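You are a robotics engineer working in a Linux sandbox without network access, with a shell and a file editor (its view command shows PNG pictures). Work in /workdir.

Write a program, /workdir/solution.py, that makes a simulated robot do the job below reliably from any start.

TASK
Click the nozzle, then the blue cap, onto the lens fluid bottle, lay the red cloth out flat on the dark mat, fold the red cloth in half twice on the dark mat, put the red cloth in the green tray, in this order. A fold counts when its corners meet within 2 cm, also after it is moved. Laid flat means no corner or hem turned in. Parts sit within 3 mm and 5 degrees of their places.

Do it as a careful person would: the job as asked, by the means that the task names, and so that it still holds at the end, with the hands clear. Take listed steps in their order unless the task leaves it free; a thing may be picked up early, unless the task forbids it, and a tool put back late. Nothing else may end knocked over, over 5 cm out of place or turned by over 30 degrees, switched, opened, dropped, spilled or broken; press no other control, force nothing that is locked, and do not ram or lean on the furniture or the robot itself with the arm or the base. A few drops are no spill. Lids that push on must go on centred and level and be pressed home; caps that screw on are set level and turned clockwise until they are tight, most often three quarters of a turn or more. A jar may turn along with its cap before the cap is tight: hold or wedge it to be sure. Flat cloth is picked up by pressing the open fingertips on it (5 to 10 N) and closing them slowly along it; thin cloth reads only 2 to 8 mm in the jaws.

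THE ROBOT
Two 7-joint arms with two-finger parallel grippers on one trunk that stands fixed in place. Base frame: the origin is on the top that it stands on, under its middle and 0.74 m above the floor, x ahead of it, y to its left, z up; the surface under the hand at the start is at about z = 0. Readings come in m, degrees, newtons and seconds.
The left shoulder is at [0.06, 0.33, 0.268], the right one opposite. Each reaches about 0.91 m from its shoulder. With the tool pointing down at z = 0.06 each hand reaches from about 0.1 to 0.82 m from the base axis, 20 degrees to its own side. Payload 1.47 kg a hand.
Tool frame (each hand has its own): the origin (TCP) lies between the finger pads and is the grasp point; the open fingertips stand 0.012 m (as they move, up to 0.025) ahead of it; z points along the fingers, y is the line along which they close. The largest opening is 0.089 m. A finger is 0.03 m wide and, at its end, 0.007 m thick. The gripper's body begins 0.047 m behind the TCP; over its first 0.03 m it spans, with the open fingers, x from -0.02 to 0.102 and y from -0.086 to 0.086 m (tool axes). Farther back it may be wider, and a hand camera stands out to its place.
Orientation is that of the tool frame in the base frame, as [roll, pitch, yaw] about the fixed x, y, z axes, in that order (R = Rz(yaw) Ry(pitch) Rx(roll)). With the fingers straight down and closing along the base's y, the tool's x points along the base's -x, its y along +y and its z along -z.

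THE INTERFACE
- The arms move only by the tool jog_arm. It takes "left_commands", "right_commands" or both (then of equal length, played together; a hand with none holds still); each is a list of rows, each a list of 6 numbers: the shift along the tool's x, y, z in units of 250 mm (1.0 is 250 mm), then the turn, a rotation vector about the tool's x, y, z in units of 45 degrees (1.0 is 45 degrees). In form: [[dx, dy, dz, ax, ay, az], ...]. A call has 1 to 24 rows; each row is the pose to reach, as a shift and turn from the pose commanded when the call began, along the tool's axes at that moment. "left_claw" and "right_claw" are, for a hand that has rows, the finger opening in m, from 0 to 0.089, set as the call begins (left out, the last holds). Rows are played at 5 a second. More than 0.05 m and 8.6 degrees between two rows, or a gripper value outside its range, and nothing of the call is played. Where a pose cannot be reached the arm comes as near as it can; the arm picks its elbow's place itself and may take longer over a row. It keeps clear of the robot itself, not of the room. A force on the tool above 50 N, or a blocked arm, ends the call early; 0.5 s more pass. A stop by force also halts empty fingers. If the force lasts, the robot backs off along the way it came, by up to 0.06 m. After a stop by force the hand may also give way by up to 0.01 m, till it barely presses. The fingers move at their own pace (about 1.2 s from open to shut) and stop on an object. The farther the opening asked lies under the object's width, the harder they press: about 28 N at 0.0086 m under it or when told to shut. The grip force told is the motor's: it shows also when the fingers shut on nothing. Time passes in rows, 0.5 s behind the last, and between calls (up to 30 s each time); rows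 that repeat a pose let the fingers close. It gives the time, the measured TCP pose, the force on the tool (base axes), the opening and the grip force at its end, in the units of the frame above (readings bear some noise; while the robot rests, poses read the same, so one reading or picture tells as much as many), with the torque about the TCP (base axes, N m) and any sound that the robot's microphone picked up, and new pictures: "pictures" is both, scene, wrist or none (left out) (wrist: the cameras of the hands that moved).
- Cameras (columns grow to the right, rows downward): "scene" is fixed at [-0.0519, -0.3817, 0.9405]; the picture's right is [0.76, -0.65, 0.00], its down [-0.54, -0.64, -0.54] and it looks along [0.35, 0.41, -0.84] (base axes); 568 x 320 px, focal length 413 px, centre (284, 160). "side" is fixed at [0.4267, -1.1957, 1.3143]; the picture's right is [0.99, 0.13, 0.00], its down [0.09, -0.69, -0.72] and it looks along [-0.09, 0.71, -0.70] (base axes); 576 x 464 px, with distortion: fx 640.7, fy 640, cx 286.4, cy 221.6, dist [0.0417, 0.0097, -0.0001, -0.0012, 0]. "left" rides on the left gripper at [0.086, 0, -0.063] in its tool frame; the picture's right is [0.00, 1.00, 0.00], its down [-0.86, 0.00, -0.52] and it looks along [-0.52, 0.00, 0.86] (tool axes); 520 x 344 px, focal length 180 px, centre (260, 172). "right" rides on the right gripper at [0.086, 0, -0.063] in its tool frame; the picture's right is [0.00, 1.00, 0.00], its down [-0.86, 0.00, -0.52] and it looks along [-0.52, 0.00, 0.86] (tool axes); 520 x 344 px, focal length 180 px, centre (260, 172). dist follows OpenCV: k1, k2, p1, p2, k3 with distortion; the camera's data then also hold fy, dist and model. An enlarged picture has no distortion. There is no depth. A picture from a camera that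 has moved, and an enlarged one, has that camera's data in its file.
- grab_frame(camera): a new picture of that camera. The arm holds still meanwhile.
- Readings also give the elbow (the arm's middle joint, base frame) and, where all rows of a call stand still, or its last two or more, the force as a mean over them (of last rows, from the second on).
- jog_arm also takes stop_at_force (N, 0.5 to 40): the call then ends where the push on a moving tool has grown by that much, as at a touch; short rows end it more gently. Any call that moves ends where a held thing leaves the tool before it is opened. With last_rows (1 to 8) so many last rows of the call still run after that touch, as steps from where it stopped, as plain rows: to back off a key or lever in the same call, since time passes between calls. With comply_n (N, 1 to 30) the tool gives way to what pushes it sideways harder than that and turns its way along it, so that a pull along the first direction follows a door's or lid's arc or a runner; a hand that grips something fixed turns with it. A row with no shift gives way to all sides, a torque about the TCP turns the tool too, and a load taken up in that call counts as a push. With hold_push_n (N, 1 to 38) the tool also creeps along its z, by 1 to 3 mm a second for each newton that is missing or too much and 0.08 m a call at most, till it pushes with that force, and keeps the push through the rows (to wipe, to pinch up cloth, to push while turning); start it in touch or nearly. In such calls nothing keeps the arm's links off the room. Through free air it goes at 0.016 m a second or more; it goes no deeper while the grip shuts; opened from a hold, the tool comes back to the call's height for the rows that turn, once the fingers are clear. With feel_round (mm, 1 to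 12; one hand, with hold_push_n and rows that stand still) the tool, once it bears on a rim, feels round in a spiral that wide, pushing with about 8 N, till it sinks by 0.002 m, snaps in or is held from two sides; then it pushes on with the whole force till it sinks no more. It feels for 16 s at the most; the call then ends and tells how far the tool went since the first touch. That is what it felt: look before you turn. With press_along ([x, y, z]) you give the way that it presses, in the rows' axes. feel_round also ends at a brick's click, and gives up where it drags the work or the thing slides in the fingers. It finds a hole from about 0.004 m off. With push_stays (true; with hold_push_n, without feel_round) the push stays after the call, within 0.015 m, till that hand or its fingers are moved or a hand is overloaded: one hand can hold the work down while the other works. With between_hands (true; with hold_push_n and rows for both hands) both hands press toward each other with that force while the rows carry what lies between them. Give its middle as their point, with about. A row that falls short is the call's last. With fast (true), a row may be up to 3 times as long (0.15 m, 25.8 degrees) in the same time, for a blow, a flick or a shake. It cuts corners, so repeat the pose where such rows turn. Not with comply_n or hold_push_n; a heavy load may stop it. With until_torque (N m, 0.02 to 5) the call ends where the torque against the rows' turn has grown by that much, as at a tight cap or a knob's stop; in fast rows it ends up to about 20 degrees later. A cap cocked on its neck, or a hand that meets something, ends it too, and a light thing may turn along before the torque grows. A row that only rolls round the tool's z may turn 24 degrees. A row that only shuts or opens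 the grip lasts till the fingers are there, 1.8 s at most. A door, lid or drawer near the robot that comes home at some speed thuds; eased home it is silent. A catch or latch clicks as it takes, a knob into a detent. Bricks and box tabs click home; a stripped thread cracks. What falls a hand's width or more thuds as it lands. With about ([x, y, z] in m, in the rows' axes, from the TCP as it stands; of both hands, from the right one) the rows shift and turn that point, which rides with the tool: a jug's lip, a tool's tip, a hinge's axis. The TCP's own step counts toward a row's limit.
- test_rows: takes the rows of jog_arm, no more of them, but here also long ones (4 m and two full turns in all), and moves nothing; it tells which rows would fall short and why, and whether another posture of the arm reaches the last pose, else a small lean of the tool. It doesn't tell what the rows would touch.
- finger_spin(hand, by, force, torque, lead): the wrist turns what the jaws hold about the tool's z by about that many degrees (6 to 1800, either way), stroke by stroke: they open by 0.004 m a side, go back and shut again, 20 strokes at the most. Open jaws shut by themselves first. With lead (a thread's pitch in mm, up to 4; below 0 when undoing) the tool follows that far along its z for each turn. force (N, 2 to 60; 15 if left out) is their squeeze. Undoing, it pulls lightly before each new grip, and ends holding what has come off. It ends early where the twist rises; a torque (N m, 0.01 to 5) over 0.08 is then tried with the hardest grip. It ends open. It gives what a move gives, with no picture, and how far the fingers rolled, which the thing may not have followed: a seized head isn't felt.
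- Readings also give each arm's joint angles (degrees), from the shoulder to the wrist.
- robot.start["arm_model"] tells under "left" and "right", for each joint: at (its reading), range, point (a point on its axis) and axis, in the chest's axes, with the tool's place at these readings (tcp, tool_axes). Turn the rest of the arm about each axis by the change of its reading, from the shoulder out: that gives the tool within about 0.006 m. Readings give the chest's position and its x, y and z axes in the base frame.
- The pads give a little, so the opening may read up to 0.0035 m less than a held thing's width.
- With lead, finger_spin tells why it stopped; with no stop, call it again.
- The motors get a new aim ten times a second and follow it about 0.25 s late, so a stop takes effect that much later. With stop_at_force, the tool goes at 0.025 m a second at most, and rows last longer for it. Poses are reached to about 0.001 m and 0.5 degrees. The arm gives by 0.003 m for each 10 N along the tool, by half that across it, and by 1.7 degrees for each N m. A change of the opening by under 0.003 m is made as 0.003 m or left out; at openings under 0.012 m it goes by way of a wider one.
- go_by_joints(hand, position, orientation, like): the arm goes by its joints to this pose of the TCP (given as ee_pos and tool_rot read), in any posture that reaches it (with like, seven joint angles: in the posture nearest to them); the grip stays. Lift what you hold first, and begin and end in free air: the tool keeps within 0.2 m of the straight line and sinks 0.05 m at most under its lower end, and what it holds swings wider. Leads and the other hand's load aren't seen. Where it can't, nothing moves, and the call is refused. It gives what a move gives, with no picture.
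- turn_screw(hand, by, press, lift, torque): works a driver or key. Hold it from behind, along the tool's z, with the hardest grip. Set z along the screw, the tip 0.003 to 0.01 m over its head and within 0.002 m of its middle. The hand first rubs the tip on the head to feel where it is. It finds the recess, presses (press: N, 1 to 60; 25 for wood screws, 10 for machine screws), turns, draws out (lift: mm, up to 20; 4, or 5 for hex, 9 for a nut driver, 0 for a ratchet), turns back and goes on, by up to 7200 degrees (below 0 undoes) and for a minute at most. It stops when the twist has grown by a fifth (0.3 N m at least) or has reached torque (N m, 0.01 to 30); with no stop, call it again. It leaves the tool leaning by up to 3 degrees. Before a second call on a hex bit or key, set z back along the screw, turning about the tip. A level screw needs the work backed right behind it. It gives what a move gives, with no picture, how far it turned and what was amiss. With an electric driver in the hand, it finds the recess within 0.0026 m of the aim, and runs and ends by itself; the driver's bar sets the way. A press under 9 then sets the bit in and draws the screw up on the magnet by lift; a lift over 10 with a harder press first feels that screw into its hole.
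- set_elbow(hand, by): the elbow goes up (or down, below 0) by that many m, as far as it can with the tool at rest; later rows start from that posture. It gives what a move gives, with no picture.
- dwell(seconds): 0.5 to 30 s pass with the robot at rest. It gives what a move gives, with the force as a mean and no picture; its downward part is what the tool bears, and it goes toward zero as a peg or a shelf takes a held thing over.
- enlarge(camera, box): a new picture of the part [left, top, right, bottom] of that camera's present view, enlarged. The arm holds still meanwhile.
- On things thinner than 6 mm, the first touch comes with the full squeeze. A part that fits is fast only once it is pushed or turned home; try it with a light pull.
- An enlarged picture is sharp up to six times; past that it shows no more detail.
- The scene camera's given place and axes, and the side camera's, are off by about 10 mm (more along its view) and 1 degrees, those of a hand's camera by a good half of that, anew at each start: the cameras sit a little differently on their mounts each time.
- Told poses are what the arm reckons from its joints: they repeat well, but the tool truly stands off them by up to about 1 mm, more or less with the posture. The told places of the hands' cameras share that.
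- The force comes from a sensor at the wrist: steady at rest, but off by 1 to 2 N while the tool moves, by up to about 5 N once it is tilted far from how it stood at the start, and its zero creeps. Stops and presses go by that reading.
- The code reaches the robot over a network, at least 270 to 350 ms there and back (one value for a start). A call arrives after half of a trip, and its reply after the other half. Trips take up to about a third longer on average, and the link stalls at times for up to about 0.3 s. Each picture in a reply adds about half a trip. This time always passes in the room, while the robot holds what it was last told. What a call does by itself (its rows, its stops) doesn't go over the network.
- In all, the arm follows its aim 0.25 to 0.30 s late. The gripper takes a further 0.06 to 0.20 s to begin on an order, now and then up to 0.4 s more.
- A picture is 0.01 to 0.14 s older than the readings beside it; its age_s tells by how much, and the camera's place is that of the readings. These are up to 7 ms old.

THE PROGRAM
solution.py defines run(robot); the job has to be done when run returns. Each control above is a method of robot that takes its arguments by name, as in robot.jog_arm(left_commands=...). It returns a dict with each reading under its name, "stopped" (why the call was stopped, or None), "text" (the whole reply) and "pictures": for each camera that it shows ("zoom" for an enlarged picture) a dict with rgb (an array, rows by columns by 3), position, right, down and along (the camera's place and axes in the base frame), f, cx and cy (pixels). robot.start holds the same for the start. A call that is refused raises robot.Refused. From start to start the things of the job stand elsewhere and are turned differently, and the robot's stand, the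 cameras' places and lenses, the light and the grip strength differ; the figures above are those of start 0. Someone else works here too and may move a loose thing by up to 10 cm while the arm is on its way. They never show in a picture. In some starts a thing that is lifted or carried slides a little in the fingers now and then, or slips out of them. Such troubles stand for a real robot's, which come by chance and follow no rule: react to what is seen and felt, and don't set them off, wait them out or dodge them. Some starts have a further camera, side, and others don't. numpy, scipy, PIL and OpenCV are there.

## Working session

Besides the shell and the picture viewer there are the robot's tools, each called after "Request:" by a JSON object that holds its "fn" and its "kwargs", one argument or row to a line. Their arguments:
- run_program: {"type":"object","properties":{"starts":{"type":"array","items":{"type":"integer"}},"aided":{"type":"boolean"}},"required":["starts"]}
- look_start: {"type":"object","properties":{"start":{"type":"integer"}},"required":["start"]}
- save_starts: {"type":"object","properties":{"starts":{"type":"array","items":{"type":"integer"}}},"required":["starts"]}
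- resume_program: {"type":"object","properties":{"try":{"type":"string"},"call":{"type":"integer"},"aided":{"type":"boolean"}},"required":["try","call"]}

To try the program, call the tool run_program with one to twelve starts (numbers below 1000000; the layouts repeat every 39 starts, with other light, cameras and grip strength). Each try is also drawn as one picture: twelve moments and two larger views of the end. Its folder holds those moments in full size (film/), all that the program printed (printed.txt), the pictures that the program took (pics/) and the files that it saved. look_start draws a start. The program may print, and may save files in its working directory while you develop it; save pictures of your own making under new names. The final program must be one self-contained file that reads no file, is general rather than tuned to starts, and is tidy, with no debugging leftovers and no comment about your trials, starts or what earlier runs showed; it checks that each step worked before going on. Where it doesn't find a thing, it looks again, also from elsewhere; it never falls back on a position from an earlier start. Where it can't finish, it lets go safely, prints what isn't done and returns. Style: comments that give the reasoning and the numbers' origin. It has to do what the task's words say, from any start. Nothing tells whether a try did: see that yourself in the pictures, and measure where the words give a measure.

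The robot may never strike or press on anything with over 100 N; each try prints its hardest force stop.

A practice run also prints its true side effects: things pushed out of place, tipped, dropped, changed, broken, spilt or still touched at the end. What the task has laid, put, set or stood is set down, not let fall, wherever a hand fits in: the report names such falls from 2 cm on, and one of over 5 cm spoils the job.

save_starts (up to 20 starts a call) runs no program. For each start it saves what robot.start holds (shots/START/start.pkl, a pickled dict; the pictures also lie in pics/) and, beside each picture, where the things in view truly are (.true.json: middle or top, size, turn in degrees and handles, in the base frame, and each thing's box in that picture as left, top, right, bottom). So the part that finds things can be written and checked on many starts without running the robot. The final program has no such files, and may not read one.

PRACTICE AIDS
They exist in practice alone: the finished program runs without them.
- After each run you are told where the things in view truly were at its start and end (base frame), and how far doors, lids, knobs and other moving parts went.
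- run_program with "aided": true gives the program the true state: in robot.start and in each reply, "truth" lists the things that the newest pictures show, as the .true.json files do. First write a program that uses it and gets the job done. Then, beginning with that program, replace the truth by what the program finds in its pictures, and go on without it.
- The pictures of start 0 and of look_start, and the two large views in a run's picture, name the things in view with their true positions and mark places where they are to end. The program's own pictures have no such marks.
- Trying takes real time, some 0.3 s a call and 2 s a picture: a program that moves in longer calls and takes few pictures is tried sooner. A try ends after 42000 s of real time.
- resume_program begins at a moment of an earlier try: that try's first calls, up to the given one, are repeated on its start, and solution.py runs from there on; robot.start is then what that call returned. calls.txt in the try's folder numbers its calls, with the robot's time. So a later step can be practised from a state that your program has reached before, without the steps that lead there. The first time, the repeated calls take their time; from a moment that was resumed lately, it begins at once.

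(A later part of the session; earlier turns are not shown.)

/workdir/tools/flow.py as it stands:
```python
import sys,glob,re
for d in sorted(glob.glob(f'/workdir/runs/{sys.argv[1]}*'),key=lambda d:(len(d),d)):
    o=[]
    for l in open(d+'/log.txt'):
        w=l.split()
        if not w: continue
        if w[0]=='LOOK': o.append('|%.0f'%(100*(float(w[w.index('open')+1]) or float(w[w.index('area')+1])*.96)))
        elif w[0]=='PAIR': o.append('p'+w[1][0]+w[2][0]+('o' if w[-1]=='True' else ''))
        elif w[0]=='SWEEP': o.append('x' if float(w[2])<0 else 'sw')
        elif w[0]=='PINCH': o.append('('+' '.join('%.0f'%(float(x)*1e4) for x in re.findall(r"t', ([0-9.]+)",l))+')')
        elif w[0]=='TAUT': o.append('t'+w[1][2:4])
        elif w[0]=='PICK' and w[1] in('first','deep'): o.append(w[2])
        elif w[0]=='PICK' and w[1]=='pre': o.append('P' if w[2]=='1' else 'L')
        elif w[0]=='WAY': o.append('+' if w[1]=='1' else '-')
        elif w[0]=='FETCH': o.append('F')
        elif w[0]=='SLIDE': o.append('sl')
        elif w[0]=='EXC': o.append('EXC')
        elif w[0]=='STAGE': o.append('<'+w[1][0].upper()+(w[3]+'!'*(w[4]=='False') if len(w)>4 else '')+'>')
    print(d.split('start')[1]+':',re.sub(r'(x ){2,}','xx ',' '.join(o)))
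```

Request:
{"fn": "run_program", "kwargs": {
  "starts": [0,1,2,3,6,7,8,11,14,15,16,19],
  "aided": true
}}

```text
start 0: the program ran to its end; ended at 757 s after 356 calls; force stops 0; side effects: none; picture: runs/075_start0/film.png
truly, at the start (base frame, m): lens fluid bottle middle [0.31, -0.103, 0.037], turned -63.0 degrees; white dropper nozzle middle [0.166, -0.038, 0.014], turned 156.0 degrees; blue dropper cap middle [0.131, -0.139, 0.01], turned -75.0 degrees; red cloth middle [0.303, -0.249, 0.016], its own corners [[0.217, -0.185, 0.01], [0.269, -0.231, 0.001], [0.283, -0.377, 0.001], [0.428, -0.242, 0.001]], 31% lying open; dark mat top [0.405, 0.23, 0.0], turned 90.0 degrees; cloth tray top [0.554, -0.075, 0.004], turned -73.0 degrees; green tray middle [0.554, -0.075, 0.011], turned -73.0 degrees; pegged wooden platter middle [0.305, -0.57, 0.019], turned -90.0 degrees
truly, at the end (base frame, m): lens fluid bottle middle [0.31, -0.103, 0.037], turned -63.0 degrees; white dropper nozzle middle [0.166, -0.038, 0.014], turned 156.0 degrees; blue dropper cap middle [0.131, -0.139, 0.01], turned -75.0 degrees; red cloth middle [0.397, 0.255, 0.004], its own corners [[0.256, 0.106, 0.001], [0.265, 0.391, 0.002], [0.538, 0.403, 0.001], [0.506, 0.149, 0.012]], 89% lying open; dark mat top [0.405, 0.23, 0.0], turned 90.0 degrees; cloth tray top [0.554, -0.075, 0.004], turned -73.0 degrees; folded green t-shirt middle [0.305, 0.601, 0.03], turned -89.0 degrees; folded orange t-shirt middle [0.311, 0.607, 0.01], turned -91.0 degrees; small yellow t-shirt middle [0.588, 0.62, 0.035], its own corners (two of the hem, then the upper outer ends) [[0.491, 0.599, 0.002], [0.581, 0.585, 0.001], [0.66, 0.55, 0.001], [0.554, 0.718, 0.001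]], the middle of its top edge [0.686, 0.659, 0.008], 23% lying open; green tray middle [0.554, -0.075, 0.011], turned -73.0 degrees; pegged wooden platter middle [0.305, -0.57, 0.019], turned -90.0 degrees; nylon glide ring middle [0.12, -0.495, 0.006], turned 90.0 degrees
Trying again: the second fold is askew
Stopped: time. Not done: lay the cloth out flat; fold the cloth twice; put the cloth in the tray.
| flat4 S4 w47 P12! t757

start 1: the program ran to its end; ended at 470 s after 218 calls; force stops 0; side effects: none; picture: runs/075_start1/film.png
truly, at the start (base frame, m): lens fluid bottle middle [0.261, -0.082, 0.037], turned -107.0 degrees; white dropper nozzle middle [0.107, 0.08, 0.014], turned 165.0 degrees; blue dropper cap middle [0.266, -0.152, 0.01], turned 27.0 degrees; red cloth middle [0.202, -0.256, 0.014], its own corners [[0.13, -0.196, 0.002], [0.093, -0.235, 0.001], [0.185, -0.386, 0.001], [0.312, -0.322, 0.001]], 29% lying open; dark mat top [0.355, 0.23, 0.0], turned 90.0 degrees; cloth tray top [0.499, -0.165, 0.004], turned -78.0 degrees; green tray middle [0.499, -0.165, 0.011], turned -78.0 degrees; pegged wooden platter middle [0.255, -0.57, 0.019], turned -90.0 degrees
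truly, at the end (base frame, m): lens fluid bottle middle [0.261, -0.082, 0.037], turned -107.0 degrees; white dropper nozzle middle [0.107, 0.08, 0.014], turned 165.0 degrees; blue dropper cap middle [0.266, -0.152, 0.01], turned 27.0 degrees; red cloth middle [0.502, -0.153, 0.008], its own corners [[0.421, -0.099, 0.005], [0.429, -0.092, 0.006], [0.422, -0.096, 0.007], [0.422, -0.104, 0.009]], 26% lying open; dark mat top [0.355, 0.23, 0.0], turned 90.0 degrees; cloth tray top [0.499, -0.165, 0.004], turned -78.0 degrees; folded green t-shirt middle [0.255, 0.601, 0.03], turned -89.0 degrees; folded orange t-shirt middle [0.261, 0.607, 0.01], turned -91.0 degrees; green tray middle [0.499, -0.165, 0.011], turned -78.0 degrees; small yellow t-shirt middle [0.538, 0.62, 0.035], its own corners (two of the hem, then the upper outer ends) [[0.441, 0.599, 0.002], [0.531, 0.585, 0.001], [0.61, 0.549, 0.001], [0.504, 0.718, 0.001]], the middle of its top edge [0.636, 0.659, 0.008], 23% lying open; pegged wooden platter middle [0.255, -0.57, 0.019], turned -90.0 degrees
| flat6 S29 w24 P18 T14 t469

start 2: the program ran to its end; ended at 768 s after 366 calls; force stops 0; side effects: none; picture: runs/075_start2/film.png
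truly, at the start (base frame, m): lens fluid bottle middle [0.338, -0.168, 0.037], turned -85.0 degrees; white dropper nozzle middle [0.229, -0.148, 0.014], turned 170.0 degrees; blue dropper cap middle [0.201, -0.196, 0.01], turned -138.0 degrees; red cloth middle [0.278, -0.351, 0.017], its own corners [[0.198, -0.278, 0.005], [0.236, -0.343, 0.001], [0.272, -0.481, 0.001], [0.382, -0.324, 0.003]], 29% lying open; dark mat top [0.405, 0.13, 0.0], turned 90.0 degrees; cloth tray top [0.564, -0.263, 0.004], turned -82.0 degrees; green tray middle [0.564, -0.263, 0.011], turned -82.0 degrees; pegged wooden platter middle [0.305, -0.67, 0.019], turned -90.0 degrees; window handle middle [0.779, -0.594, 0.537], turned to 0.0 degrees (shut 0.0, open 90.0)
truly, at the end (base frame, m): lens fluid bottle middle [0.338, -0.168, 0.037], turned -85.0 degrees; white dropper nozzle middle [0.229, -0.148, 0.014], turned 170.0 degrees; blue dropper cap middle [0.201, -0.196, 0.01], turned -138.0 degrees; red cloth middle [0.498, 0.098, 0.009], its own corners [[0.548, 0.253, 0.016], [0.447, 0.091, 0.001], [0.55, -0.076, 0.001], [0.387, 0.121, 0.001]], 33% lying open; dark mat top [0.405, 0.13, 0.0], turned 90.0 degrees; cloth tray top [0.564, -0.263, 0.004], turned -82.0 degrees; folded green t-shirt middle [0.305, 0.501, 0.03], turned -89.0 degrees; folded orange t-shirt middle [0.311, 0.506, 0.01], turned -91.0 degrees; green tray middle [0.564, -0.263, 0.011], turned -82.0 degrees; small yellow t-shirt middle [0.589, 0.52, 0.035], its own corners (two of the hem, then the upper outer ends) [[0.491, 0.498, 0.002], [0.581, 0.484, 0.001], [0.66, 0.449, 0.001], [0.554, 0.618, 0.001]], the middle of its top edge [0.686, 0.559, 0.008], 23% lying open
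truly, parts that move: window handle turns from 0 (shut) to 90 (open) degrees: 0 at the start, 0 to 0 on the way, 0 at the end
Trying again: the second fold is askew
Stopped: time. Not done: lay the cloth out flat; fold the cloth twice; put the cloth in the tray.
| flat5 S21 w21 P27! t768

start 3: the program ran to its end; ended at 765 s after 372 calls; force stops 0; side effects: none; picture: runs/075_start3/film.png
truly, at the start (base frame, m): lens fluid bottle middle [0.364, -0.093, 0.037], turned 169.0 degrees; white dropper nozzle middle [0.146, -0.059, 0.014], turned 163.0 degrees; blue dropper cap middle [0.216, -0.139, 0.01], turned -54.0 degrees; red cloth middle [0.258, -0.297, 0.015], its own corners [[0.187, -0.221, 0.002], [0.149, -0.289, 0.017], [0.249, -0.437, 0.001], [0.346, -0.272, 0.001]], 31% lying open; dark mat top [0.405, 0.18, 0.0], turned 90.0 degrees; cloth tray top [0.601, -0.198, 0.004], turned -91.0 degrees; green tray middle [0.601, -0.198, 0.011], turned -91.0 degrees; pegged wooden platter middle [0.305, -0.62, 0.019], turned -90.0 degrees
truly, at the end (base frame, m): lens fluid bottle middle [0.364, -0.093, 0.037], turned 169.0 degrees; white dropper nozzle middle [0.146, -0.059, 0.014], turned 163.0 degrees; blue dropper cap middle [0.216, -0.139, 0.01], turned -54.0 degrees; red cloth middle [0.443, 0.106, 0.002], its own corners [[0.289, 0.244, 0.006], [0.563, 0.256, 0.001], [0.595, -0.031, 0.001], [0.311, -0.046, 0.001]], 92% lying open; dark mat top [0.405, 0.18, 0.0], turned 90.0 degrees; cloth tray top [0.601, -0.198, 0.004], turned -91.0 degrees; folded green t-shirt middle [0.305, 0.551, 0.03], turned -89.0 degrees; folded orange t-shirt middle [0.311, 0.557, 0.01], turned -91.0 degrees; green tray middle [0.601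, -0.198, 0.011], turned -91.0 degrees; small yellow t-shirt middle [0.588, 0.57, 0.035], its own corners (two of the hem, then the upper outer ends) [[0.491, 0.549, 0.002], [0.581, 0.535, 0.001], [0.66, 0.5, 0.001], [0.554, 0.668, 0.001]], the middle of its top edge [0.686, 0.609, 0.008], 23% lying open
Stopped: time. Not done: lay the cloth out flat; fold the cloth twice; put the cloth in the tray.
t765

start 6: the program ran to its end; ended at 806 s after 403 calls; force stops 0; side effects: none; picture: runs/075_start6/film.png
truly, at the start (base frame, m): lens fluid bottle middle [0.087, -0.083, 0.037], turned -135.0 degrees; white dropper nozzle middle [0.427, -0.238, 0.014], turned -159.0 degrees; blue dropper cap middle [0.332, -0.188, 0.01], turned -167.0 degrees; red cloth middle [0.278, -0.404, 0.015], its own corners [[0.204, -0.356, 0.004], [0.234, -0.415, 0.001], [0.267, -0.542, 0.002], [0.395, -0.456, 0.001]], 29% lying open; dark mat top [0.405, 0.08, 0.0], turned 90.0 degrees; cloth tray top [0.594, -0.203, 0.004], turned -88.0 degrees; green tray middle [0.594, -0.203, 0.011], turned -88.0 degrees
truly, at the end (base frame, m): lens fluid bottle middle [0.087, -0.083, 0.037], turned -135.0 degrees; white dropper nozzle middle [0.427, -0.238, 0.014], turned -159.0 degrees; blue dropper cap middle [0.332, -0.188, 0.01], turned -167.0 degrees; red cloth middle [0.41, 0.088, 0.004], its own corners [[0.278, -0.064, 0.012], [0.262, 0.221, 0.007], [0.548, 0.238, 0.001], [0.546, -0.027, 0.003]], 89% lying open; dark mat top [0.405, 0.08, 0.0], turned 90.0 degrees; cloth tray top [0.594, -0.203, 0.004], turned -88.0 degrees; folded green t-shirt middle [0.305, 0.451, 0.03], turned -89.0 degrees; folded orange t-shirt middle [0.311, 0.457,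 0.01], turned -91.0 degrees; green tray middle [0.594, -0.203, 0.011], turned -88.0 degrees; small yellow t-shirt middle [0.588, 0.47, 0.035], its own corners (two of the hem, then the upper outer ends) [[0.491, 0.449, 0.002], [0.581, 0.435, 0.001], [0.66, 0.4, 0.001], [0.554, 0.568, 0.001]], the middle of its top edge [0.686, 0.509, 0.008], 23% lying open
Trying again: the arms could not go all the way with the cloth
Stopped: time. Not done: lay the cloth out flat; fold the cloth twice; put the cloth in the tray.
t806

start 7: the program ran to its end; ended at 785 s after 387 calls; force stops 0; side effects: none; picture: runs/075_start7/film.png
truly, at the start (base frame, m): lens fluid bottle middle [0.282, -0.086, 0.037], turned -90.0 degrees; white dropper nozzle middle [0.219, -0.109, 0.014], turned 65.0 degrees; blue dropper cap middle [0.157, -0.174, 0.01], turned -83.0 degrees; red cloth middle [0.253, -0.299, 0.016], its own corners [[0.167, -0.235, 0.01], [0.219, -0.281, 0.001], [0.233, -0.427, 0.001], [0.378, -0.292, 0.001]], 31% lying open; dark mat top [0.355, 0.18, 0.0], turned 90.0 degrees; cloth tray top [0.527, -0.219, 0.004], turned -115.0 degrees; pegged wooden platter middle [0.255, -0.62, 0.019], turned -90.0 degrees; green tray middle [0.527, -0.219, 0.011], turned -115.0 degrees
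truly, at the end (base frame, m): lens fluid bottle middle [0.282, -0.086, 0.037], turned -90.0 degrees; white dropper nozzle middle [0.219, -0.109, 0.014], turned 65.0 degrees; blue dropper cap middle [0.157, -0.174, 0.01], turned -83.0 degrees; red cloth middle [0.459, 0.182, 0.011], its own corners [[0.405, 0.153, 0.001], [0.479, 0.267, 0.007], [0.454, 0.22, 0.001], [0.513, 0.056, 0.001]], 43% lying open; dark mat top [0.355, 0.18, 0.0], turned 90.0 degrees; cloth tray top [0.527, -0.219, 0.004], turned -115.0 degrees; folded green t-shirt middle [0.255, 0.551, 0.03], turned -89.0 degrees; folded orange t-shirt middle [0.261, 0.557, 0.01], turned -91.0 degrees; green tray middle [0.527, -0.219, 0.011], turned -115.0 degrees; small yellow t-shirt middle [0.538, 0.57, 0.035], its own corners (two of the hem, then the upper outer ends) [[0.441, 0.549, 0.002], [0.531, 0.535, 0.001], [0.61, 0.499, 0.001], [0.504, 0.668, 0.001]], the middle of its top edge [0.636, 0.609, 0.008], 23% lying open
Trying again: the second fold is askew
Stopped: time. Not done: lay the cloth out flat; fold the cloth twice; put the cloth in the tray.
| flat14 S17 w21 P27! t785

start 8: the program ran to its end; ended at 776 s after 366 calls; force stops 0; side effects: none; picture: runs/075_start8/film.png
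truly, at the start (base frame, m): lens fluid bottle middle [0.139, -0.046, 0.037], turned -142.0 degrees; white dropper nozzle middle [0.318, -0.096, 0.014], turned 142.0 degrees; blue dropper cap middle [0.101, -0.147, 0.01], turned -180.0 degrees; red cloth middle [0.303, -0.299, 0.016], its own corners [[0.217, -0.235, 0.01], [0.269, -0.281, 0.001], [0.283, -0.427, 0.001], [0.428, -0.292, 0.001]], 31% lying open; dark mat top [0.405, 0.18, 0.0], turned 90.0 degrees; cloth tray top [0.548, -0.124, 0.004], turned -74.0 degrees; pegged wooden platter middle [0.305, -0.62, 0.019], turned -90.0 degrees; nylon glide ring middle [0.12, -0.545, 0.006], turned 90.0 degrees; green tray middle [0.548, -0.124, 0.011], turned -74.0 degrees
truly, at the end (base frame, m): lens fluid bottle middle [0.139, -0.046, 0.037], turned -142.0 degrees; white dropper nozzle middle [0.318, -0.096, 0.014], turned 142.0 degrees; blue dropper cap middle [0.101, -0.147, 0.01], turned -180.0 degrees; red cloth middle [0.408, 0.209, 0.003], its own corners [[0.568, 0.33, 0.001], [0.506, 0.086, 0.025], [0.262, 0.085, 0.005], [0.295, 0.358, 0.024]], 91% lying open; dark mat top [0.405, 0.18, 0.0], turned 90.0 degrees; cloth tray top [0.548, -0.124, 0.004], turned -74.0 degrees; folded green t-shirt middle [0.305, 0.551, 0.03], turned -89.0 degrees; folded orange t-shirt middle [0.311, 0.556, 0.01], turned -91.0 degrees; green tray middle [0.548, -0.124, 0.011], turned -74.0 degrees; small yellow t-shirt middle [0.589, 0.57, 0.035], its own corners (two of the hem, then the upper outer ends) [[0.491, 0.548, 0.002], [0.581, 0.534, 0.001], [0.66, 0.499, 0.001], [0.554, 0.668, 0.001]], the middle of its top edge [0.686, 0.609, 0.008], 23% lying open
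Trying again: the second fold is askew
Stopped: time. Not done: lay the cloth out flat; fold the cloth twice; put the cloth in the tray.
| flat8 S4 w20 P91! t775

start 11: the program ran to its end; ended at 797 s after 368 calls; force stops 0; side effects: none; picture: runs/075_start11/film.png
truly, at the start (base frame, m): lens fluid bottle middle [0.405, -0.056, 0.037], turned -34.0 degrees; white dropper nozzle middle [0.264, -0.058, 0.014], turned -104.0 degrees; blue dropper cap middle [0.316, -0.09, 0.01], turned 132.0 degrees; red cloth middle [0.303, -0.249, 0.016], its own corners [[0.217, -0.185, 0.01], [0.269, -0.231, 0.001], [0.283, -0.377, 0.001], [0.428, -0.242, 0.001]], 31% lying open; dark mat top [0.405, 0.23, 0.0], turned 90.0 degrees; cloth tray top [0.576, -0.104, 0.004], turned -89.0 degrees; green tray middle [0.576, -0.104, 0.011], turned -89.0 degrees; pegged wooden platter middle [0.305, -0.57, 0.019], turned -90.0 degrees
truly, at the end (base frame, m): lens fluid bottle middle [0.405, -0.056, 0.037], turned -34.0 degrees; white dropper nozzle middle [0.264, -0.058, 0.014], turned -104.0 degrees; blue dropper cap middle [0.316, -0.09, 0.01], turned 132.0 degrees; red cloth middle [0.413, 0.205, 0.004], its own corners [[0.555, 0.341, 0.004], [0.549, 0.081, 0.003], [0.271, 0.069, 0.001], [0.278, 0.35, 0.001]], 86% lying open; dark mat top [0.405, 0.23, 0.0], turned 90.0 degrees; cloth tray top [0.576, -0.104, 0.004], turned -89.0 degrees; folded green t-shirt middle [0.305, 0.601, 0.03], turned -89.0 degrees; folded orange t-shirt middle [0.311, 0.607, 0.01], turned -91.0 degrees; small yellow t-shirt middle [0.588, 0.62, 0.035], its own corners (two of the hem, then the upper outer ends) [[0.491, 0.599, 0.002], [0.581, 0.585, 0.001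], [0.66, 0.55, 0.001], [0.554, 0.718, 0.001]], the middle of its top edge [0.686, 0.659, 0.008], 23% lying open; green tray middle [0.576, -0.104, 0.011], turned -89.0 degrees; pegged wooden platter middle [0.305, -0.57, 0.019], turned -90.0 degrees; nylon glide ring middle [0.12, -0.495, 0.006], turned 90.0 degrees
Trying again: the second fold is askew
Stopped: time. Not done: lay the cloth out flat; fold the cloth twice; put the cloth in the tray.
| flat5 S6 w19 P29! t797

start 14: the program ran to its end; ended at 783 s after 358 calls; force stops 0; side effects: none; picture: runs/075_start14/film.png
truly, at the start (base frame, m): lens fluid bottle middle [0.359, -0.193, 0.037], turned 107.0 degrees; white dropper nozzle middle [0.349, -0.125, 0.014], turned 120.0 degrees; blue dropper cap middle [0.094, -0.091, 0.01], turned 68.0 degrees; red cloth middle [0.303, -0.299, 0.016], its own corners [[0.217, -0.235, 0.01], [0.269, -0.281, 0.001], [0.283, -0.427, 0.001], [0.428, -0.292, 0.001]], 31% lying open; dark mat top [0.405, 0.18, 0.0], turned 90.0 degrees; cloth tray top [0.564, -0.127, 0.004], turned -91.0 degrees; green tray middle [0.564, -0.127, 0.011], turned -91.0 degrees
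truly, at the end (base frame, m): lens fluid bottle middle [0.359, -0.193, 0.037], turned 107.0 degrees; white dropper nozzle middle [0.349, -0.125, 0.014], turned 120.0 degrees; blue dropper cap middle [0.094, -0.091, 0.01], turned 68.0 degrees; red cloth middle [0.323, 0.172, 0.013], its own corners [[0.287, 0.253, 0.001], [0.267, 0.242, 0.001], [0.255, 0.251, 0.01], [0.285, 0.168, 0.006]], 20% lying open; dark mat top [0.405, 0.18, 0.0], turned 90.0 degrees; cloth tray top [0.564, -0.127, 0.004], turned -91.0 degrees; folded green t-shirt middle [0.305, 0.551, 0.03], turned -89.0 degrees; folded orange t-shirt middle [0.311, 0.557, 0.01], turned -91.0 degrees; green tray middle [0.564, -0.127, 0.011], turned -91.0 degrees; small yellow t-shirt middle [0.588, 0.57, 0.035], its own corners (two of the hem, then the upper outer ends) [[0.491, 0.549, 0.002], [0.581, 0.535, 0.001], [0.66, 0.5, 0.001], [0.554, 0.668, 0.001]], the middle of its top edge [0.686, 0.609, 0.008], 23% lying open
Trying again: the second fold is askew
Stopped: time. Not done: lay the cloth out flat; fold the cloth twice; put the cloth in the tray.
| flat4 S5 w19 P34! t783

start 15: the program ran to its end; ended at 791 s after 374 calls; force stops 0; side effects: none; picture: runs/075_start15/film.png
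truly, at the start (base frame, m): lens fluid bottle middle [0.134, -0.22, 0.037], turned 87.0 degrees; white dropper nozzle middle [0.225, -0.201, 0.014], turned -90.0 degrees; blue dropper cap middle [0.09, -0.108, 0.01], turned 108.0 degrees; red cloth middle [0.253, -0.349, 0.016], its own corners [[0.167, -0.285, 0.01], [0.219, -0.331, 0.001], [0.233, -0.477, 0.001], [0.378, -0.342, 0.001]], 31% lying open; dark mat top [0.355, 0.13, 0.0], turned 90.0 degrees; cloth tray top [0.478, -0.17, 0.004], turned -106.0 degrees; green tray middle [0.478, -0.17, 0.011], turned -106.0 degrees; pegged wooden platter middle [0.255, -0.67, 0.019], turned -90.0 degrees
truly, at the end (base frame, m): lens fluid bottle middle [0.134, -0.22, 0.037], turned 87.0 degrees; white dropper nozzle middle [0.225, -0.201, 0.014], turned -90.0 degrees; blue dropper cap middle [0.09, -0.108, 0.01], turned 108.0 degrees; red cloth middle [0.342, 0.17, 0.01], its own corners [[0.206, 0.278, 0.002], [0.245, 0.129, 0.001], [0.483, 0.073, 0.001], [0.387, 0.232, 0.001]], 51% lying open; dark mat top [0.355, 0.13, 0.0], turned 90.0 degrees; cloth tray top [0.478, -0.17, 0.004], turned -106.0 degrees; folded green t-shirt middle [0.255, 0.501, 0.03], turned -89.0 degrees; folded orange t-shirt middle [0.261, 0.507, 0.01], turned -91.0 degrees; green tray middle [0.478, -0.17, 0.011], turned -106.0 degrees; small yellow t-shirt middle [0.538, 0.52, 0.035], its own corners (two of the hem, then the upper outer ends) [[0.441, 0.499, 0.002], [0.531, 0.485, 0.001], [0.61, 0.449, 0.001], [0.504, 0.618, 0.001]], the middle of its top edge [0.636, 0.559, 0.008], 23% lying open
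Trying again: the second fold is askew
Stopped: time. Not done: lay the cloth out flat; fold the cloth twice; put the cloth in the tray.
| flat12 S7 w32 P23! t791

start 16: the program ran to its end; ended at 787 s after 364 calls; force stops 0; side effects: none; picture: runs/075_start16/film.png
truly, at the start (base frame, m): lens fluid bottle middle [0.319, -0.033, 0.037], turned 82.0 degrees; white dropper nozzle middle [0.147, 0.013, 0.014], turned 63.0 degrees; blue dropper cap middle [0.145, -0.074, 0.01], turned -27.0 degrees; red cloth middle [0.266, -0.246, 0.015], its own corners [[0.185, -0.185, 0.005], [0.142, -0.219, 0.001], [0.256, -0.378, 0.001], [0.39, -0.297, 0.002]], 33% lying open; dark mat top [0.405, 0.23, 0.0], turned 90.0 degrees; cloth tray top [0.571, -0.143, 0.004], turned -63.0 degrees; green tray middle [0.571, -0.143, 0.011], turned -63.0 degrees; pegged wooden platter middle [0.305, -0.57, 0.019], turned -90.0 degrees
truly, at the end (base frame, m): lens fluid bottle middle [0.319, -0.033, 0.037], turned 82.0 degrees; white dropper nozzle middle [0.147, 0.013, 0.014], turned 63.0 degrees; blue dropper cap middle [0.145, -0.074, 0.01], turned -27.0 degrees; red cloth middle [0.377, 0.298, 0.01], its own corners [[0.356, 0.302, 0.001], [0.339, 0.299, 0.001], [0.387, 0.435, 0.014], [0.37, 0.394, 0.001]], 31% lying open; dark mat top [0.405, 0.23, 0.0], turned 90.0 degrees; cloth tray top [0.571, -0.143, 0.004], turned -63.0 degrees; folded green t-shirt middle [0.305, 0.601, 0.03], turned -89.0 degrees; folded orange t-shirt middle [0.311, 0.607, 0.01], turned -91.0 degrees; green tray middle [0.571, -0.143, 0.011], turned -63.0 degrees; small yellow t-shirt middle [0.588, 0.62, 0.035], its own corners (two of the hem, then the upper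 outer ends) [[0.491, 0.599, 0.002], [0.581, 0.585, 0.001], [0.66, 0.55, 0.001], [0.554, 0.718, 0.001]], the middle of its top edge [0.686, 0.659, 0.008], 23% lying open; pegged wooden platter middle [0.305, -0.57, 0.019], turned -90.0 degrees; nylon glide ring middle [0.12, -0.495, 0.006], turned 90.0 degrees
Trying again: the second fold is askew
Stopped: time. Not done: lay the cloth out flat; fold the cloth twice; put the cloth in the tray.
| flat10 S11 w19 P23! t787

start 19: the program ran to its end; ended at 781 s after 359 calls; force stops 0; side effects: none; picture: runs/075_start19/film.png
truly, at the start (base frame, m): lens fluid bottle middle [0.21, -0.084, 0.037], turned 160.0 degrees; white dropper nozzle middle [0.317, -0.089, 0.014], turned 106.0 degrees; blue dropper cap middle [0.065, -0.077, 0.01], turned 168.0 degrees; red cloth middle [0.282, -0.295, 0.016], its own corners [[0.199, -0.232, 0.001], [0.243, -0.3, 0.003], [0.268, -0.424, 0.001], [0.416, -0.324, 0.001]], 31% lying open; dark mat top [0.405, 0.18, 0.0], turned 90.0 degrees; cloth tray top [0.569, -0.175, 0.004], turned -67.0 degrees; pegged wooden platter middle [0.305, -0.62, 0.019], turned -90.0 degrees; window handle middle [0.779, -0.543, 0.537], turned to 0.0 degrees (shut 0.0, open 90.0); green tray middle [0.569, -0.175, 0.011], turned -67.0 degrees
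truly, at the end (base frame, m): lens fluid bottle middle [0.21, -0.084, 0.037], turned 160.0 degrees; white dropper nozzle middle [0.317, -0.089, 0.014], turned 106.0 degrees; blue dropper cap middle [0.065, -0.077, 0.01], turned 168.0 degrees; red cloth middle [0.508, 0.102, 0.01], its own corners [[0.551, 0.238, 0.012], [0.506, 0.229, 0.001], [0.433, 0.024, 0.008], [0.414, 0.055, 0.004]], 34% lying open; dark mat top [0.405, 0.18, 0.0], turned 90.0 degrees; cloth tray top [0.569, -0.175, 0.004], turned -67.0 degrees; folded green t-shirt middle [0.305, 0.551, 0.03], turned -89.0 degrees; folded orange t-shirt middle [0.311, 0.557, 0.01], turned -91.0 degrees; green tray middle [0.569, -0.175, 0.011], turned -67.0 degrees; small yellow t-shirt middle [0.588, 0.57, 0.035], its own corners (two of the hem, then the upper outer ends) [[0.491, 0.549, 0.002], [0.581, 0.535, 0.001], [0.66, 0.5, 0.001], [0.554, 0.668, 0.001]], the middle of its top edge [0.686, 0.609, 0.008], 23% lying open
truly, parts that move: window handle turns from 0 (shut) to 90 (open) degrees: 0 at the start, 0 to 0 on the way, 0 at the end
Trying again: the second fold is askew
Stopped: time. Not done: lay the cloth out flat; fold the cloth twice; put the cloth in the tray.
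| flat10 S13 w19 P60! t781
```

```bash
cd /workdir; cat > tools/f2.py <<'E'
import sys,glob,re,numpy as np
for d in sorted(glob.glob(f'/workdir/runs/{sys.argv[1]}*'),key=lambda d:(len(d),d)):
    o=[]
    for l in open(d+'/log.txt'):
        w=l.split()
        if l.startswith('OFF') and w[2]=='2':
            A=[np.array(eval(a)) for a in re.findall(r'\[([^\]]*)\]',l)]; e,u=A[:2]; t=w[1]; f=lambda x:'%d %d/%d'%(x[0]-x[1],x[3]-x[2],x[1]-x[2])
            if t=='before': o.append('\n%s bef out %d %d in %d %d mid %.0f'%(d.split('start')[1],e[0]-e[1],e[2]-e[3],u[0]-u[1],u[3]-u[2],(e[1]+e[2])/2))
            elif t in('sloped','caught'): s=np.radians(52); z=A[2]; o.append('| %s dn %s in %s'%(t[:2],f(u*np.sin(s)-z*np.cos(s)),f(u*np.cos(s)+z*np.sin(s))))
            elif t=='hung': o.append('| hu dn %s in %s'%(f(-A[2]),f(u)))
            elif t in('released','c3'): o.append('| %s bk %s in %s =%s'%(t[:2],f(-e),f(u),w[-1]))
        elif l.startswith('PINCH') and o and '=' not in o[-1]: o.append('('+' '.join('%.0f'%(float(x)*1e4) for x in re.findall(r"t', ([0-9.]+)",l))+')')
    print(*o,end='')
E
python3 tools/f2.py 075; echo; python3 tools/flow.py 075 | sed -E 's/\([0-9 ]+\) //g'
```

```text
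0 bef out 1 -3 in -3 0 mid -0 (14 47) | hu dn 0 5/9 in -14 -3/5 | re bk 10 2/-6 in -2 -9/-6 =12
1 bef out -29 1 in 7 3 mid -2 (24 24) | sl dn 5 10/5 in 7 1/0 (31) | ca dn 8 13/5 in 8 2/0 | hu dn 4 15/19 in 4 1/2 | re bk 8 10/5 in 10 3/2 =18 | c3 bk 4 8/6 in 10 2/0 =14
2 bef out 2 -17 in -5 13 mid -0 (29 21) | sl dn 9 8/1 in -2 21/6 (29) | ca dn 14 4/-5 in 2 18/-2 | hu dn 15 7/4 in 5 21/-2 | re bk 17 2/-5 in 9 20/-6 =27
7 bef out 0 6 in 1 -8 mid 0 (29 21) | sl dn 11 19/7 in 6 -8/-12 (29) | ca dn 12 18/5 in 7 -7/-10 | hu dn 7 27/20 in 4 -10/-14 | re bk 11 22/6 in 7 -5/-12 =27
8 bef out 1 -1 in 2 3 mid -3 (24 20) | sl dn 7 7/-10 in 0 3/-8 (32) | ca dn 25 2/-30 in 9 3/-21 | hu dn 21 33/-18 in 4 38/-21 | re bk 30 25/-39 in 12 33/-31 =91
11 bef out -5 3 in -2 3 mid 2 (29 19) | sl dn 10 22/6 in 8 12/2 (29) | ca dn 13 18/2 in 10 9/0 | hu dn 12 18/8 in 15 -3/-13 | re bk 21 18/-8 in 13 8/-6 =29
14 bef out 0 -5 in 0 1 mid -1 (16 19) | sl dn 24 25/6 in -11 -8/6 (29) | ca dn 23 35/12 in -10 2/12 | hu dn 21 33/20 in -12 1/11 | re bk 34 31/-2 in -1 5/6 =34
15 bef out 3 5 in 5 4 mid 2 (27 32) | sl dn 15 14/0 in 9 6/4 (32) | ca dn 14 16/2 in 8 8/8 | hu dn 10 19/6 in 8 10/9 | re bk 12 17/1 in 6 11/12 =23
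16 bef out 3 7 in 0 7 mid 0 (25 19) | sl dn 11 19/9 in 5 10/5 (31) | ca dn 12 19/8 in 5 10/3 | hu dn 7 22/17 in 1 11/7 | re bk 13 20/6 in 5 12/4 =23
19 bef out -5 8 in 0 6 mid 0 (19 19) | sl dn 15 32/8 in 0 17/8 (32) | ca dn 20 37/7 in 3 26/12 | hu dn 23 45/22 in 13 35/18 | re bk 37 43/4 in 29 36/16 =60
0: |31 p3h + t17 |41 p32 - t26 |93 sw |96 <F> |51 <S4> |26 <P12!> |26 F |40 p0h - t12 |47 p0N + t30 |45 p0N - t24 |75 pcc + t20 |89 sw |90 sw |91 pcco + t22 |74 sw |75 pcc - t27 |89
1: |29 p3h + t16 |41 p32 - t25 |84 pcc + t27 |93 sw |94 sw |98 <F> |50 <S29> |26 <P18> |26 <T14>
2: |29 pN2 + t23 |45 p21 - t27 |88 pcc - t26 |94 sw |96 <F> |51 <S21> |27 <P27!> |27 F |35 p2h + t16 |37 p2h - t13 |32 pNh + t15 |30 F |26 pNh + t21 |36 pN0 + t24 |33
3: |31 pNN + t19 |42 p3h + t15 |47 pN1 - t22 |83 pcc + t26 |89 sw |89 sw |91 sw |89 sw |89 sw |88 sw |90 pcc - t27 |93 sw |92 sw |94 pcco - t27 |78 pcc + t26 |89 sw |91 sw |90 sw |92
6: |29 p3h + t12 |35 p2h + t11 |42 p20 - t33 |45 p30 + t27 |84 pcc + t24 |87 sw |89 sw |92 sw |92 sw |93 pcc - t27 |93 sw |93 pcco + t26 |30 p2h + t12 |28 pNN - t26 |34 p3h + t16 |51 p30 + t22 |80 pcc + t25 |89
7: |31 p3h + t20 |49 p30 + t23 |62 p32 - t23 |92 sw |95 pcc + t25 |92 sw |94 pcco + t24 |79 pcc - t25 |86 x |93 sw |96 xx sw |95 sw |98 sw |98 <F> |50 <S17> |28 <P27!> |28 F |49 p3h + t16 |43
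8: |31 p3h + t15 |40 p32 - t27 |89 sw |90 sw |90 sw |90 pcc + t26 |95 sw |97 <F> |51 <S4> |30 <P91!> |30 F |23 p2h + t12 |28 p2h - t20 |36 pNN + t22 |72 pN0 + t25 |76 pcc - t22 |91
11: |31 p3h + t21 |45 p32 - t17 |67 p12 - t26 |97 sw |98 <F> |51 <S6> |28 <P29!> |28 F |22 pNh + t11 |23 p1h + t20 |46 p10 - t22 |65 p30 + t25 |86 pcc + t23 |86
14: |31 p3h + t16 |46 p32 - t27 |95 sw |96 <F> |52 <S5> |29 <P34!> |29 F |28 p3h + t12 |27 p2h - t15 |29 p2h + t10 |28 F |25 pNN - t09 |20
15: |31 F |39 p3N - t17 |59 p03 + t25 |92 x |97 pcc - t26 |87 x |93 sw |95 x sw |96 pcc + t26 |88 sw |95 pcc + t26 |97 <F> |51 <S7> |28 <P23!> |28 F |39 pNh + t13 |32 pNh - t12 |51
16: |33 p3h + t13 |31 p2h - t17 |34 p0h + t18 |55 p30 + t26 |45 pN0 - t22 |73 pN1 + t23 |77 p10 - t26 |90 pcc + t26 |96 sw |96 <F> |50 <S11> |27 <P23!> |27 F |31
19: |31 p3h + t13 |26 p3h - t14 |46 p0N + t28 |40 p30 - t26 |85 pcc + t25 |95 sw |95 pcc - t26 |93 sw |95 sw |97 <F> |51 <S13> |30 <P60!> |30 F |24 p1h + t12 |34
```

```bash
cd /workdir; echo; python3 tools/flow.py 059 | grep -o '<S[0-9]*!*> |[0-9]* [^|]*|[0-9]* [^|]*|[0-9]*'
```

```text
<S2> |51 p13 - (22 36) t24 |45 pN1 - (22 36) t28 |44
<S7> |51 p20 - (32 23) t24 |40 p01 + (87 32) t23 |27
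<S6> |52 p02 - (24 20) t24 |44 p2N - (20 20) t28 |82
<S4> |51 p21 - (24 36) t24 |41 p12 - (112 48) t24 |42
<S4> |50 p02 - (32 35) t24 |47 pNN + (32 20) t24 |53
<S13> |50 p01 - (19 16) t23 |77 x sl |84
<S7> |52 p32 - (48 32) t24 |41 pNN + (19 24) t24 |42
<S6> |51 p20 - (20 33) t25 |45 pN2 - (26 36) t26 |64
<S16> |52 p20 - (19 24) t24 |52 pNN + (24 48) t21 |46
```

```bash
cd /workdir && for r in 069 070 071; do grep -E "^(SPEC|ST |OFF (bef|rel))" runs/${r}_start10/log.txt | cut -c1-150; done; ls runs/070_start10/p_* runs/071_start10/p_* runs/052_start10/p_*
```

```text
SPEC slope=50,do='S80 rp S55 ro45 rd20 Jz30 rc S80 ro12 Jt30 rp rc S0 lo30 ld12 ls12 lp lc S55 ro45 rp rc'
OFF before 2 e [150, 143, -147, -142] u [-71, -74, -72, -71]
ST up           down  17  17 in   5  10 | f-b down   3 in   1 flare  42 | outer at  119  -21 w 23 19
ST S80          down   5  -4 in  -6   1 | f-b down -17 in  -3 flare  21 | outer at   82  -44 w 23 19
ST S55          down  16  14 in   5   6 | f-b down  -0 in  -5 flare  43 | outer at  111  -28 w 23 19
ST ro45         down  14  10 in   4   4 | f-b down  -2 in  -5 flare  36 | outer at  114  -27 w 23 445
ST Jz30         down  14   8 in   2   3 | f-b down  -2 in  -4 flare  28 | outer at   96  -25 w 23 445
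ST rc           down  14   8 in   3   5 | f-b down  -5 in  -5 flare  27 | outer at  101  -20 w 23 27
ST short 11 room 8
ST S80          down   6  -5 in  -5   2 | f-b down -17 in  -3 flare  14 | outer at   83  -42 w 23 27
ST ro12         down   5  -8 in  -5  -1 | f-b down -21 in  -6 flare  14 | outer at   76  -44 w 23 122
ST Jt30         down   6 -10 in  -5  -3 | f-b down -25 in  -6 flare  18 | outer at   91  -45 w 23 122
ST rc           down   6  -7 in  -4  -0 | f-b down -21 in  -6 flare  17 | outer at   98  -43 w 23 19
ST S0           down  10  13 in   5  14 | f-b down   4 in   5 flare  25 | outer at  133   18 w 23 19
ST lo30         down  13  15 in  -3  12 | f-b down   6 in  15 flare  27 | outer at  133  -25 w 296 19
ST lc           down  14  14 in  -3  12 | f-b down   5 in  15 flare  26 | outer at  134  -24 w 0 19
ST S55          down   0  10 in -17  -5 | f-b down  13 in   6 flare  32 | outer at   69  -90 w 0 19
ST ro45         down   4  11 in   3  -7 | f-b down   5 in -16 flare  51 | outer at   65 -101 w 0 452
ST rc           down   4  11 in   3  -7 | f-b down   5 in -16 flare  51 | outer at   65 -101 w 0 0
SPEC alone=1,slope=52,do='FX rd40 rp rd25 rp rc rp S0 LAY'
OFF before 2 e [150, 143, -147, -142] u [-72, -74, -73, -71]
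ST up           down  12   8 in   2   4 | f-b down   8 in   8 flare  32 | outer at  155  -24 w 34 889
ST rc           down   9  10 in   1   5 | f-b down   8 in   9 flare  31 | outer at   94  -21 w 34 30
ST S0           down   9  11 in   1   6 | f-b down  11 in  10 flare  24 | outer at   94  -21 w 34 30
OFF released 2 e [-157, -147, -144, -146] u [-101, -100, -108, -105] z [2, 1, 6, 3] top 0.012 spread 16
SPEC alone=1,slope=52,share=0.515,do='Jz30 Je30 rd65 rp rc S0 S52 ro60 rp rc S0 LAY'
OFF before 2 e [155, 148, -143, -138] u [-71, -74, -72, -71]
ST up           down  12   6 in   2   1 | f-b down  15 in  16 flare  35 | outer at  154  -25 w 34 889
ST Jz30         down  13   7 in   3   1 | f-b down  15 in  16 flare  35 | outer at  154  -26 w 34 889
ST Je30         down  16   8 in   6   3 | f-b down  14 in  13 flare  33 | outer at  152  -27 w 34 889
ST rc           down   9  10 in  -1   4 | f-b down  27 in  26 flare  24 | outer at   92  -22 w 34 118
ST S0           down  11   7 in   1   4 | f-b down  27 in  29 flare  24 | outer at   95  -19 w 34 122
ST S52          down  10   9 in   0   4 | f-b down  28 in  27 flare  25 | outer at   92  -22 w 34 122
ST ro60         down  13   7 in   4   2 | f-b down  18 in  17 flare  32 | outer at   89  -25 w 34 597
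ST rc           down  13   8 in   3   3 | f-b down  24 in  24 flare  24 | outer at   89  -24 w 34 30
ST S0           down  13   8 in   3   3 | f-b down  28 in  29 flare  25 | outer at   93  -21 w 34 30
OFF released 2 e [-168, -153, -130, -133] u [-92, -93, -116, -112] z [2, 1, 4, 1] top 0.016 spread 46
runs/052_start10/p_001_above.jpg
runs/052_start10/p_002_front.jpg
runs/052_start10/p_003_scene.jpg
runs/052_start10/p_004_side.jpg
runs/052_start10/p_005_side.jpg
runs/052_start10/p_006_at.jpg
runs/052_start10/p_007_caught.jpg
runs/052_start10/p_008_scene.jpg
runs/052_start10/p_009_level.jpg
runs/070_start10/p_001_fx.jpg
runs/070_start10/p_002_rp.jpg
runs/070_start10/p_003_rp.jpg
runs/070_start10/p_004_rp.jpg
runs/071_start10/p_001_rp.jpg
runs/071_start10/p_002_rp.jpg
```

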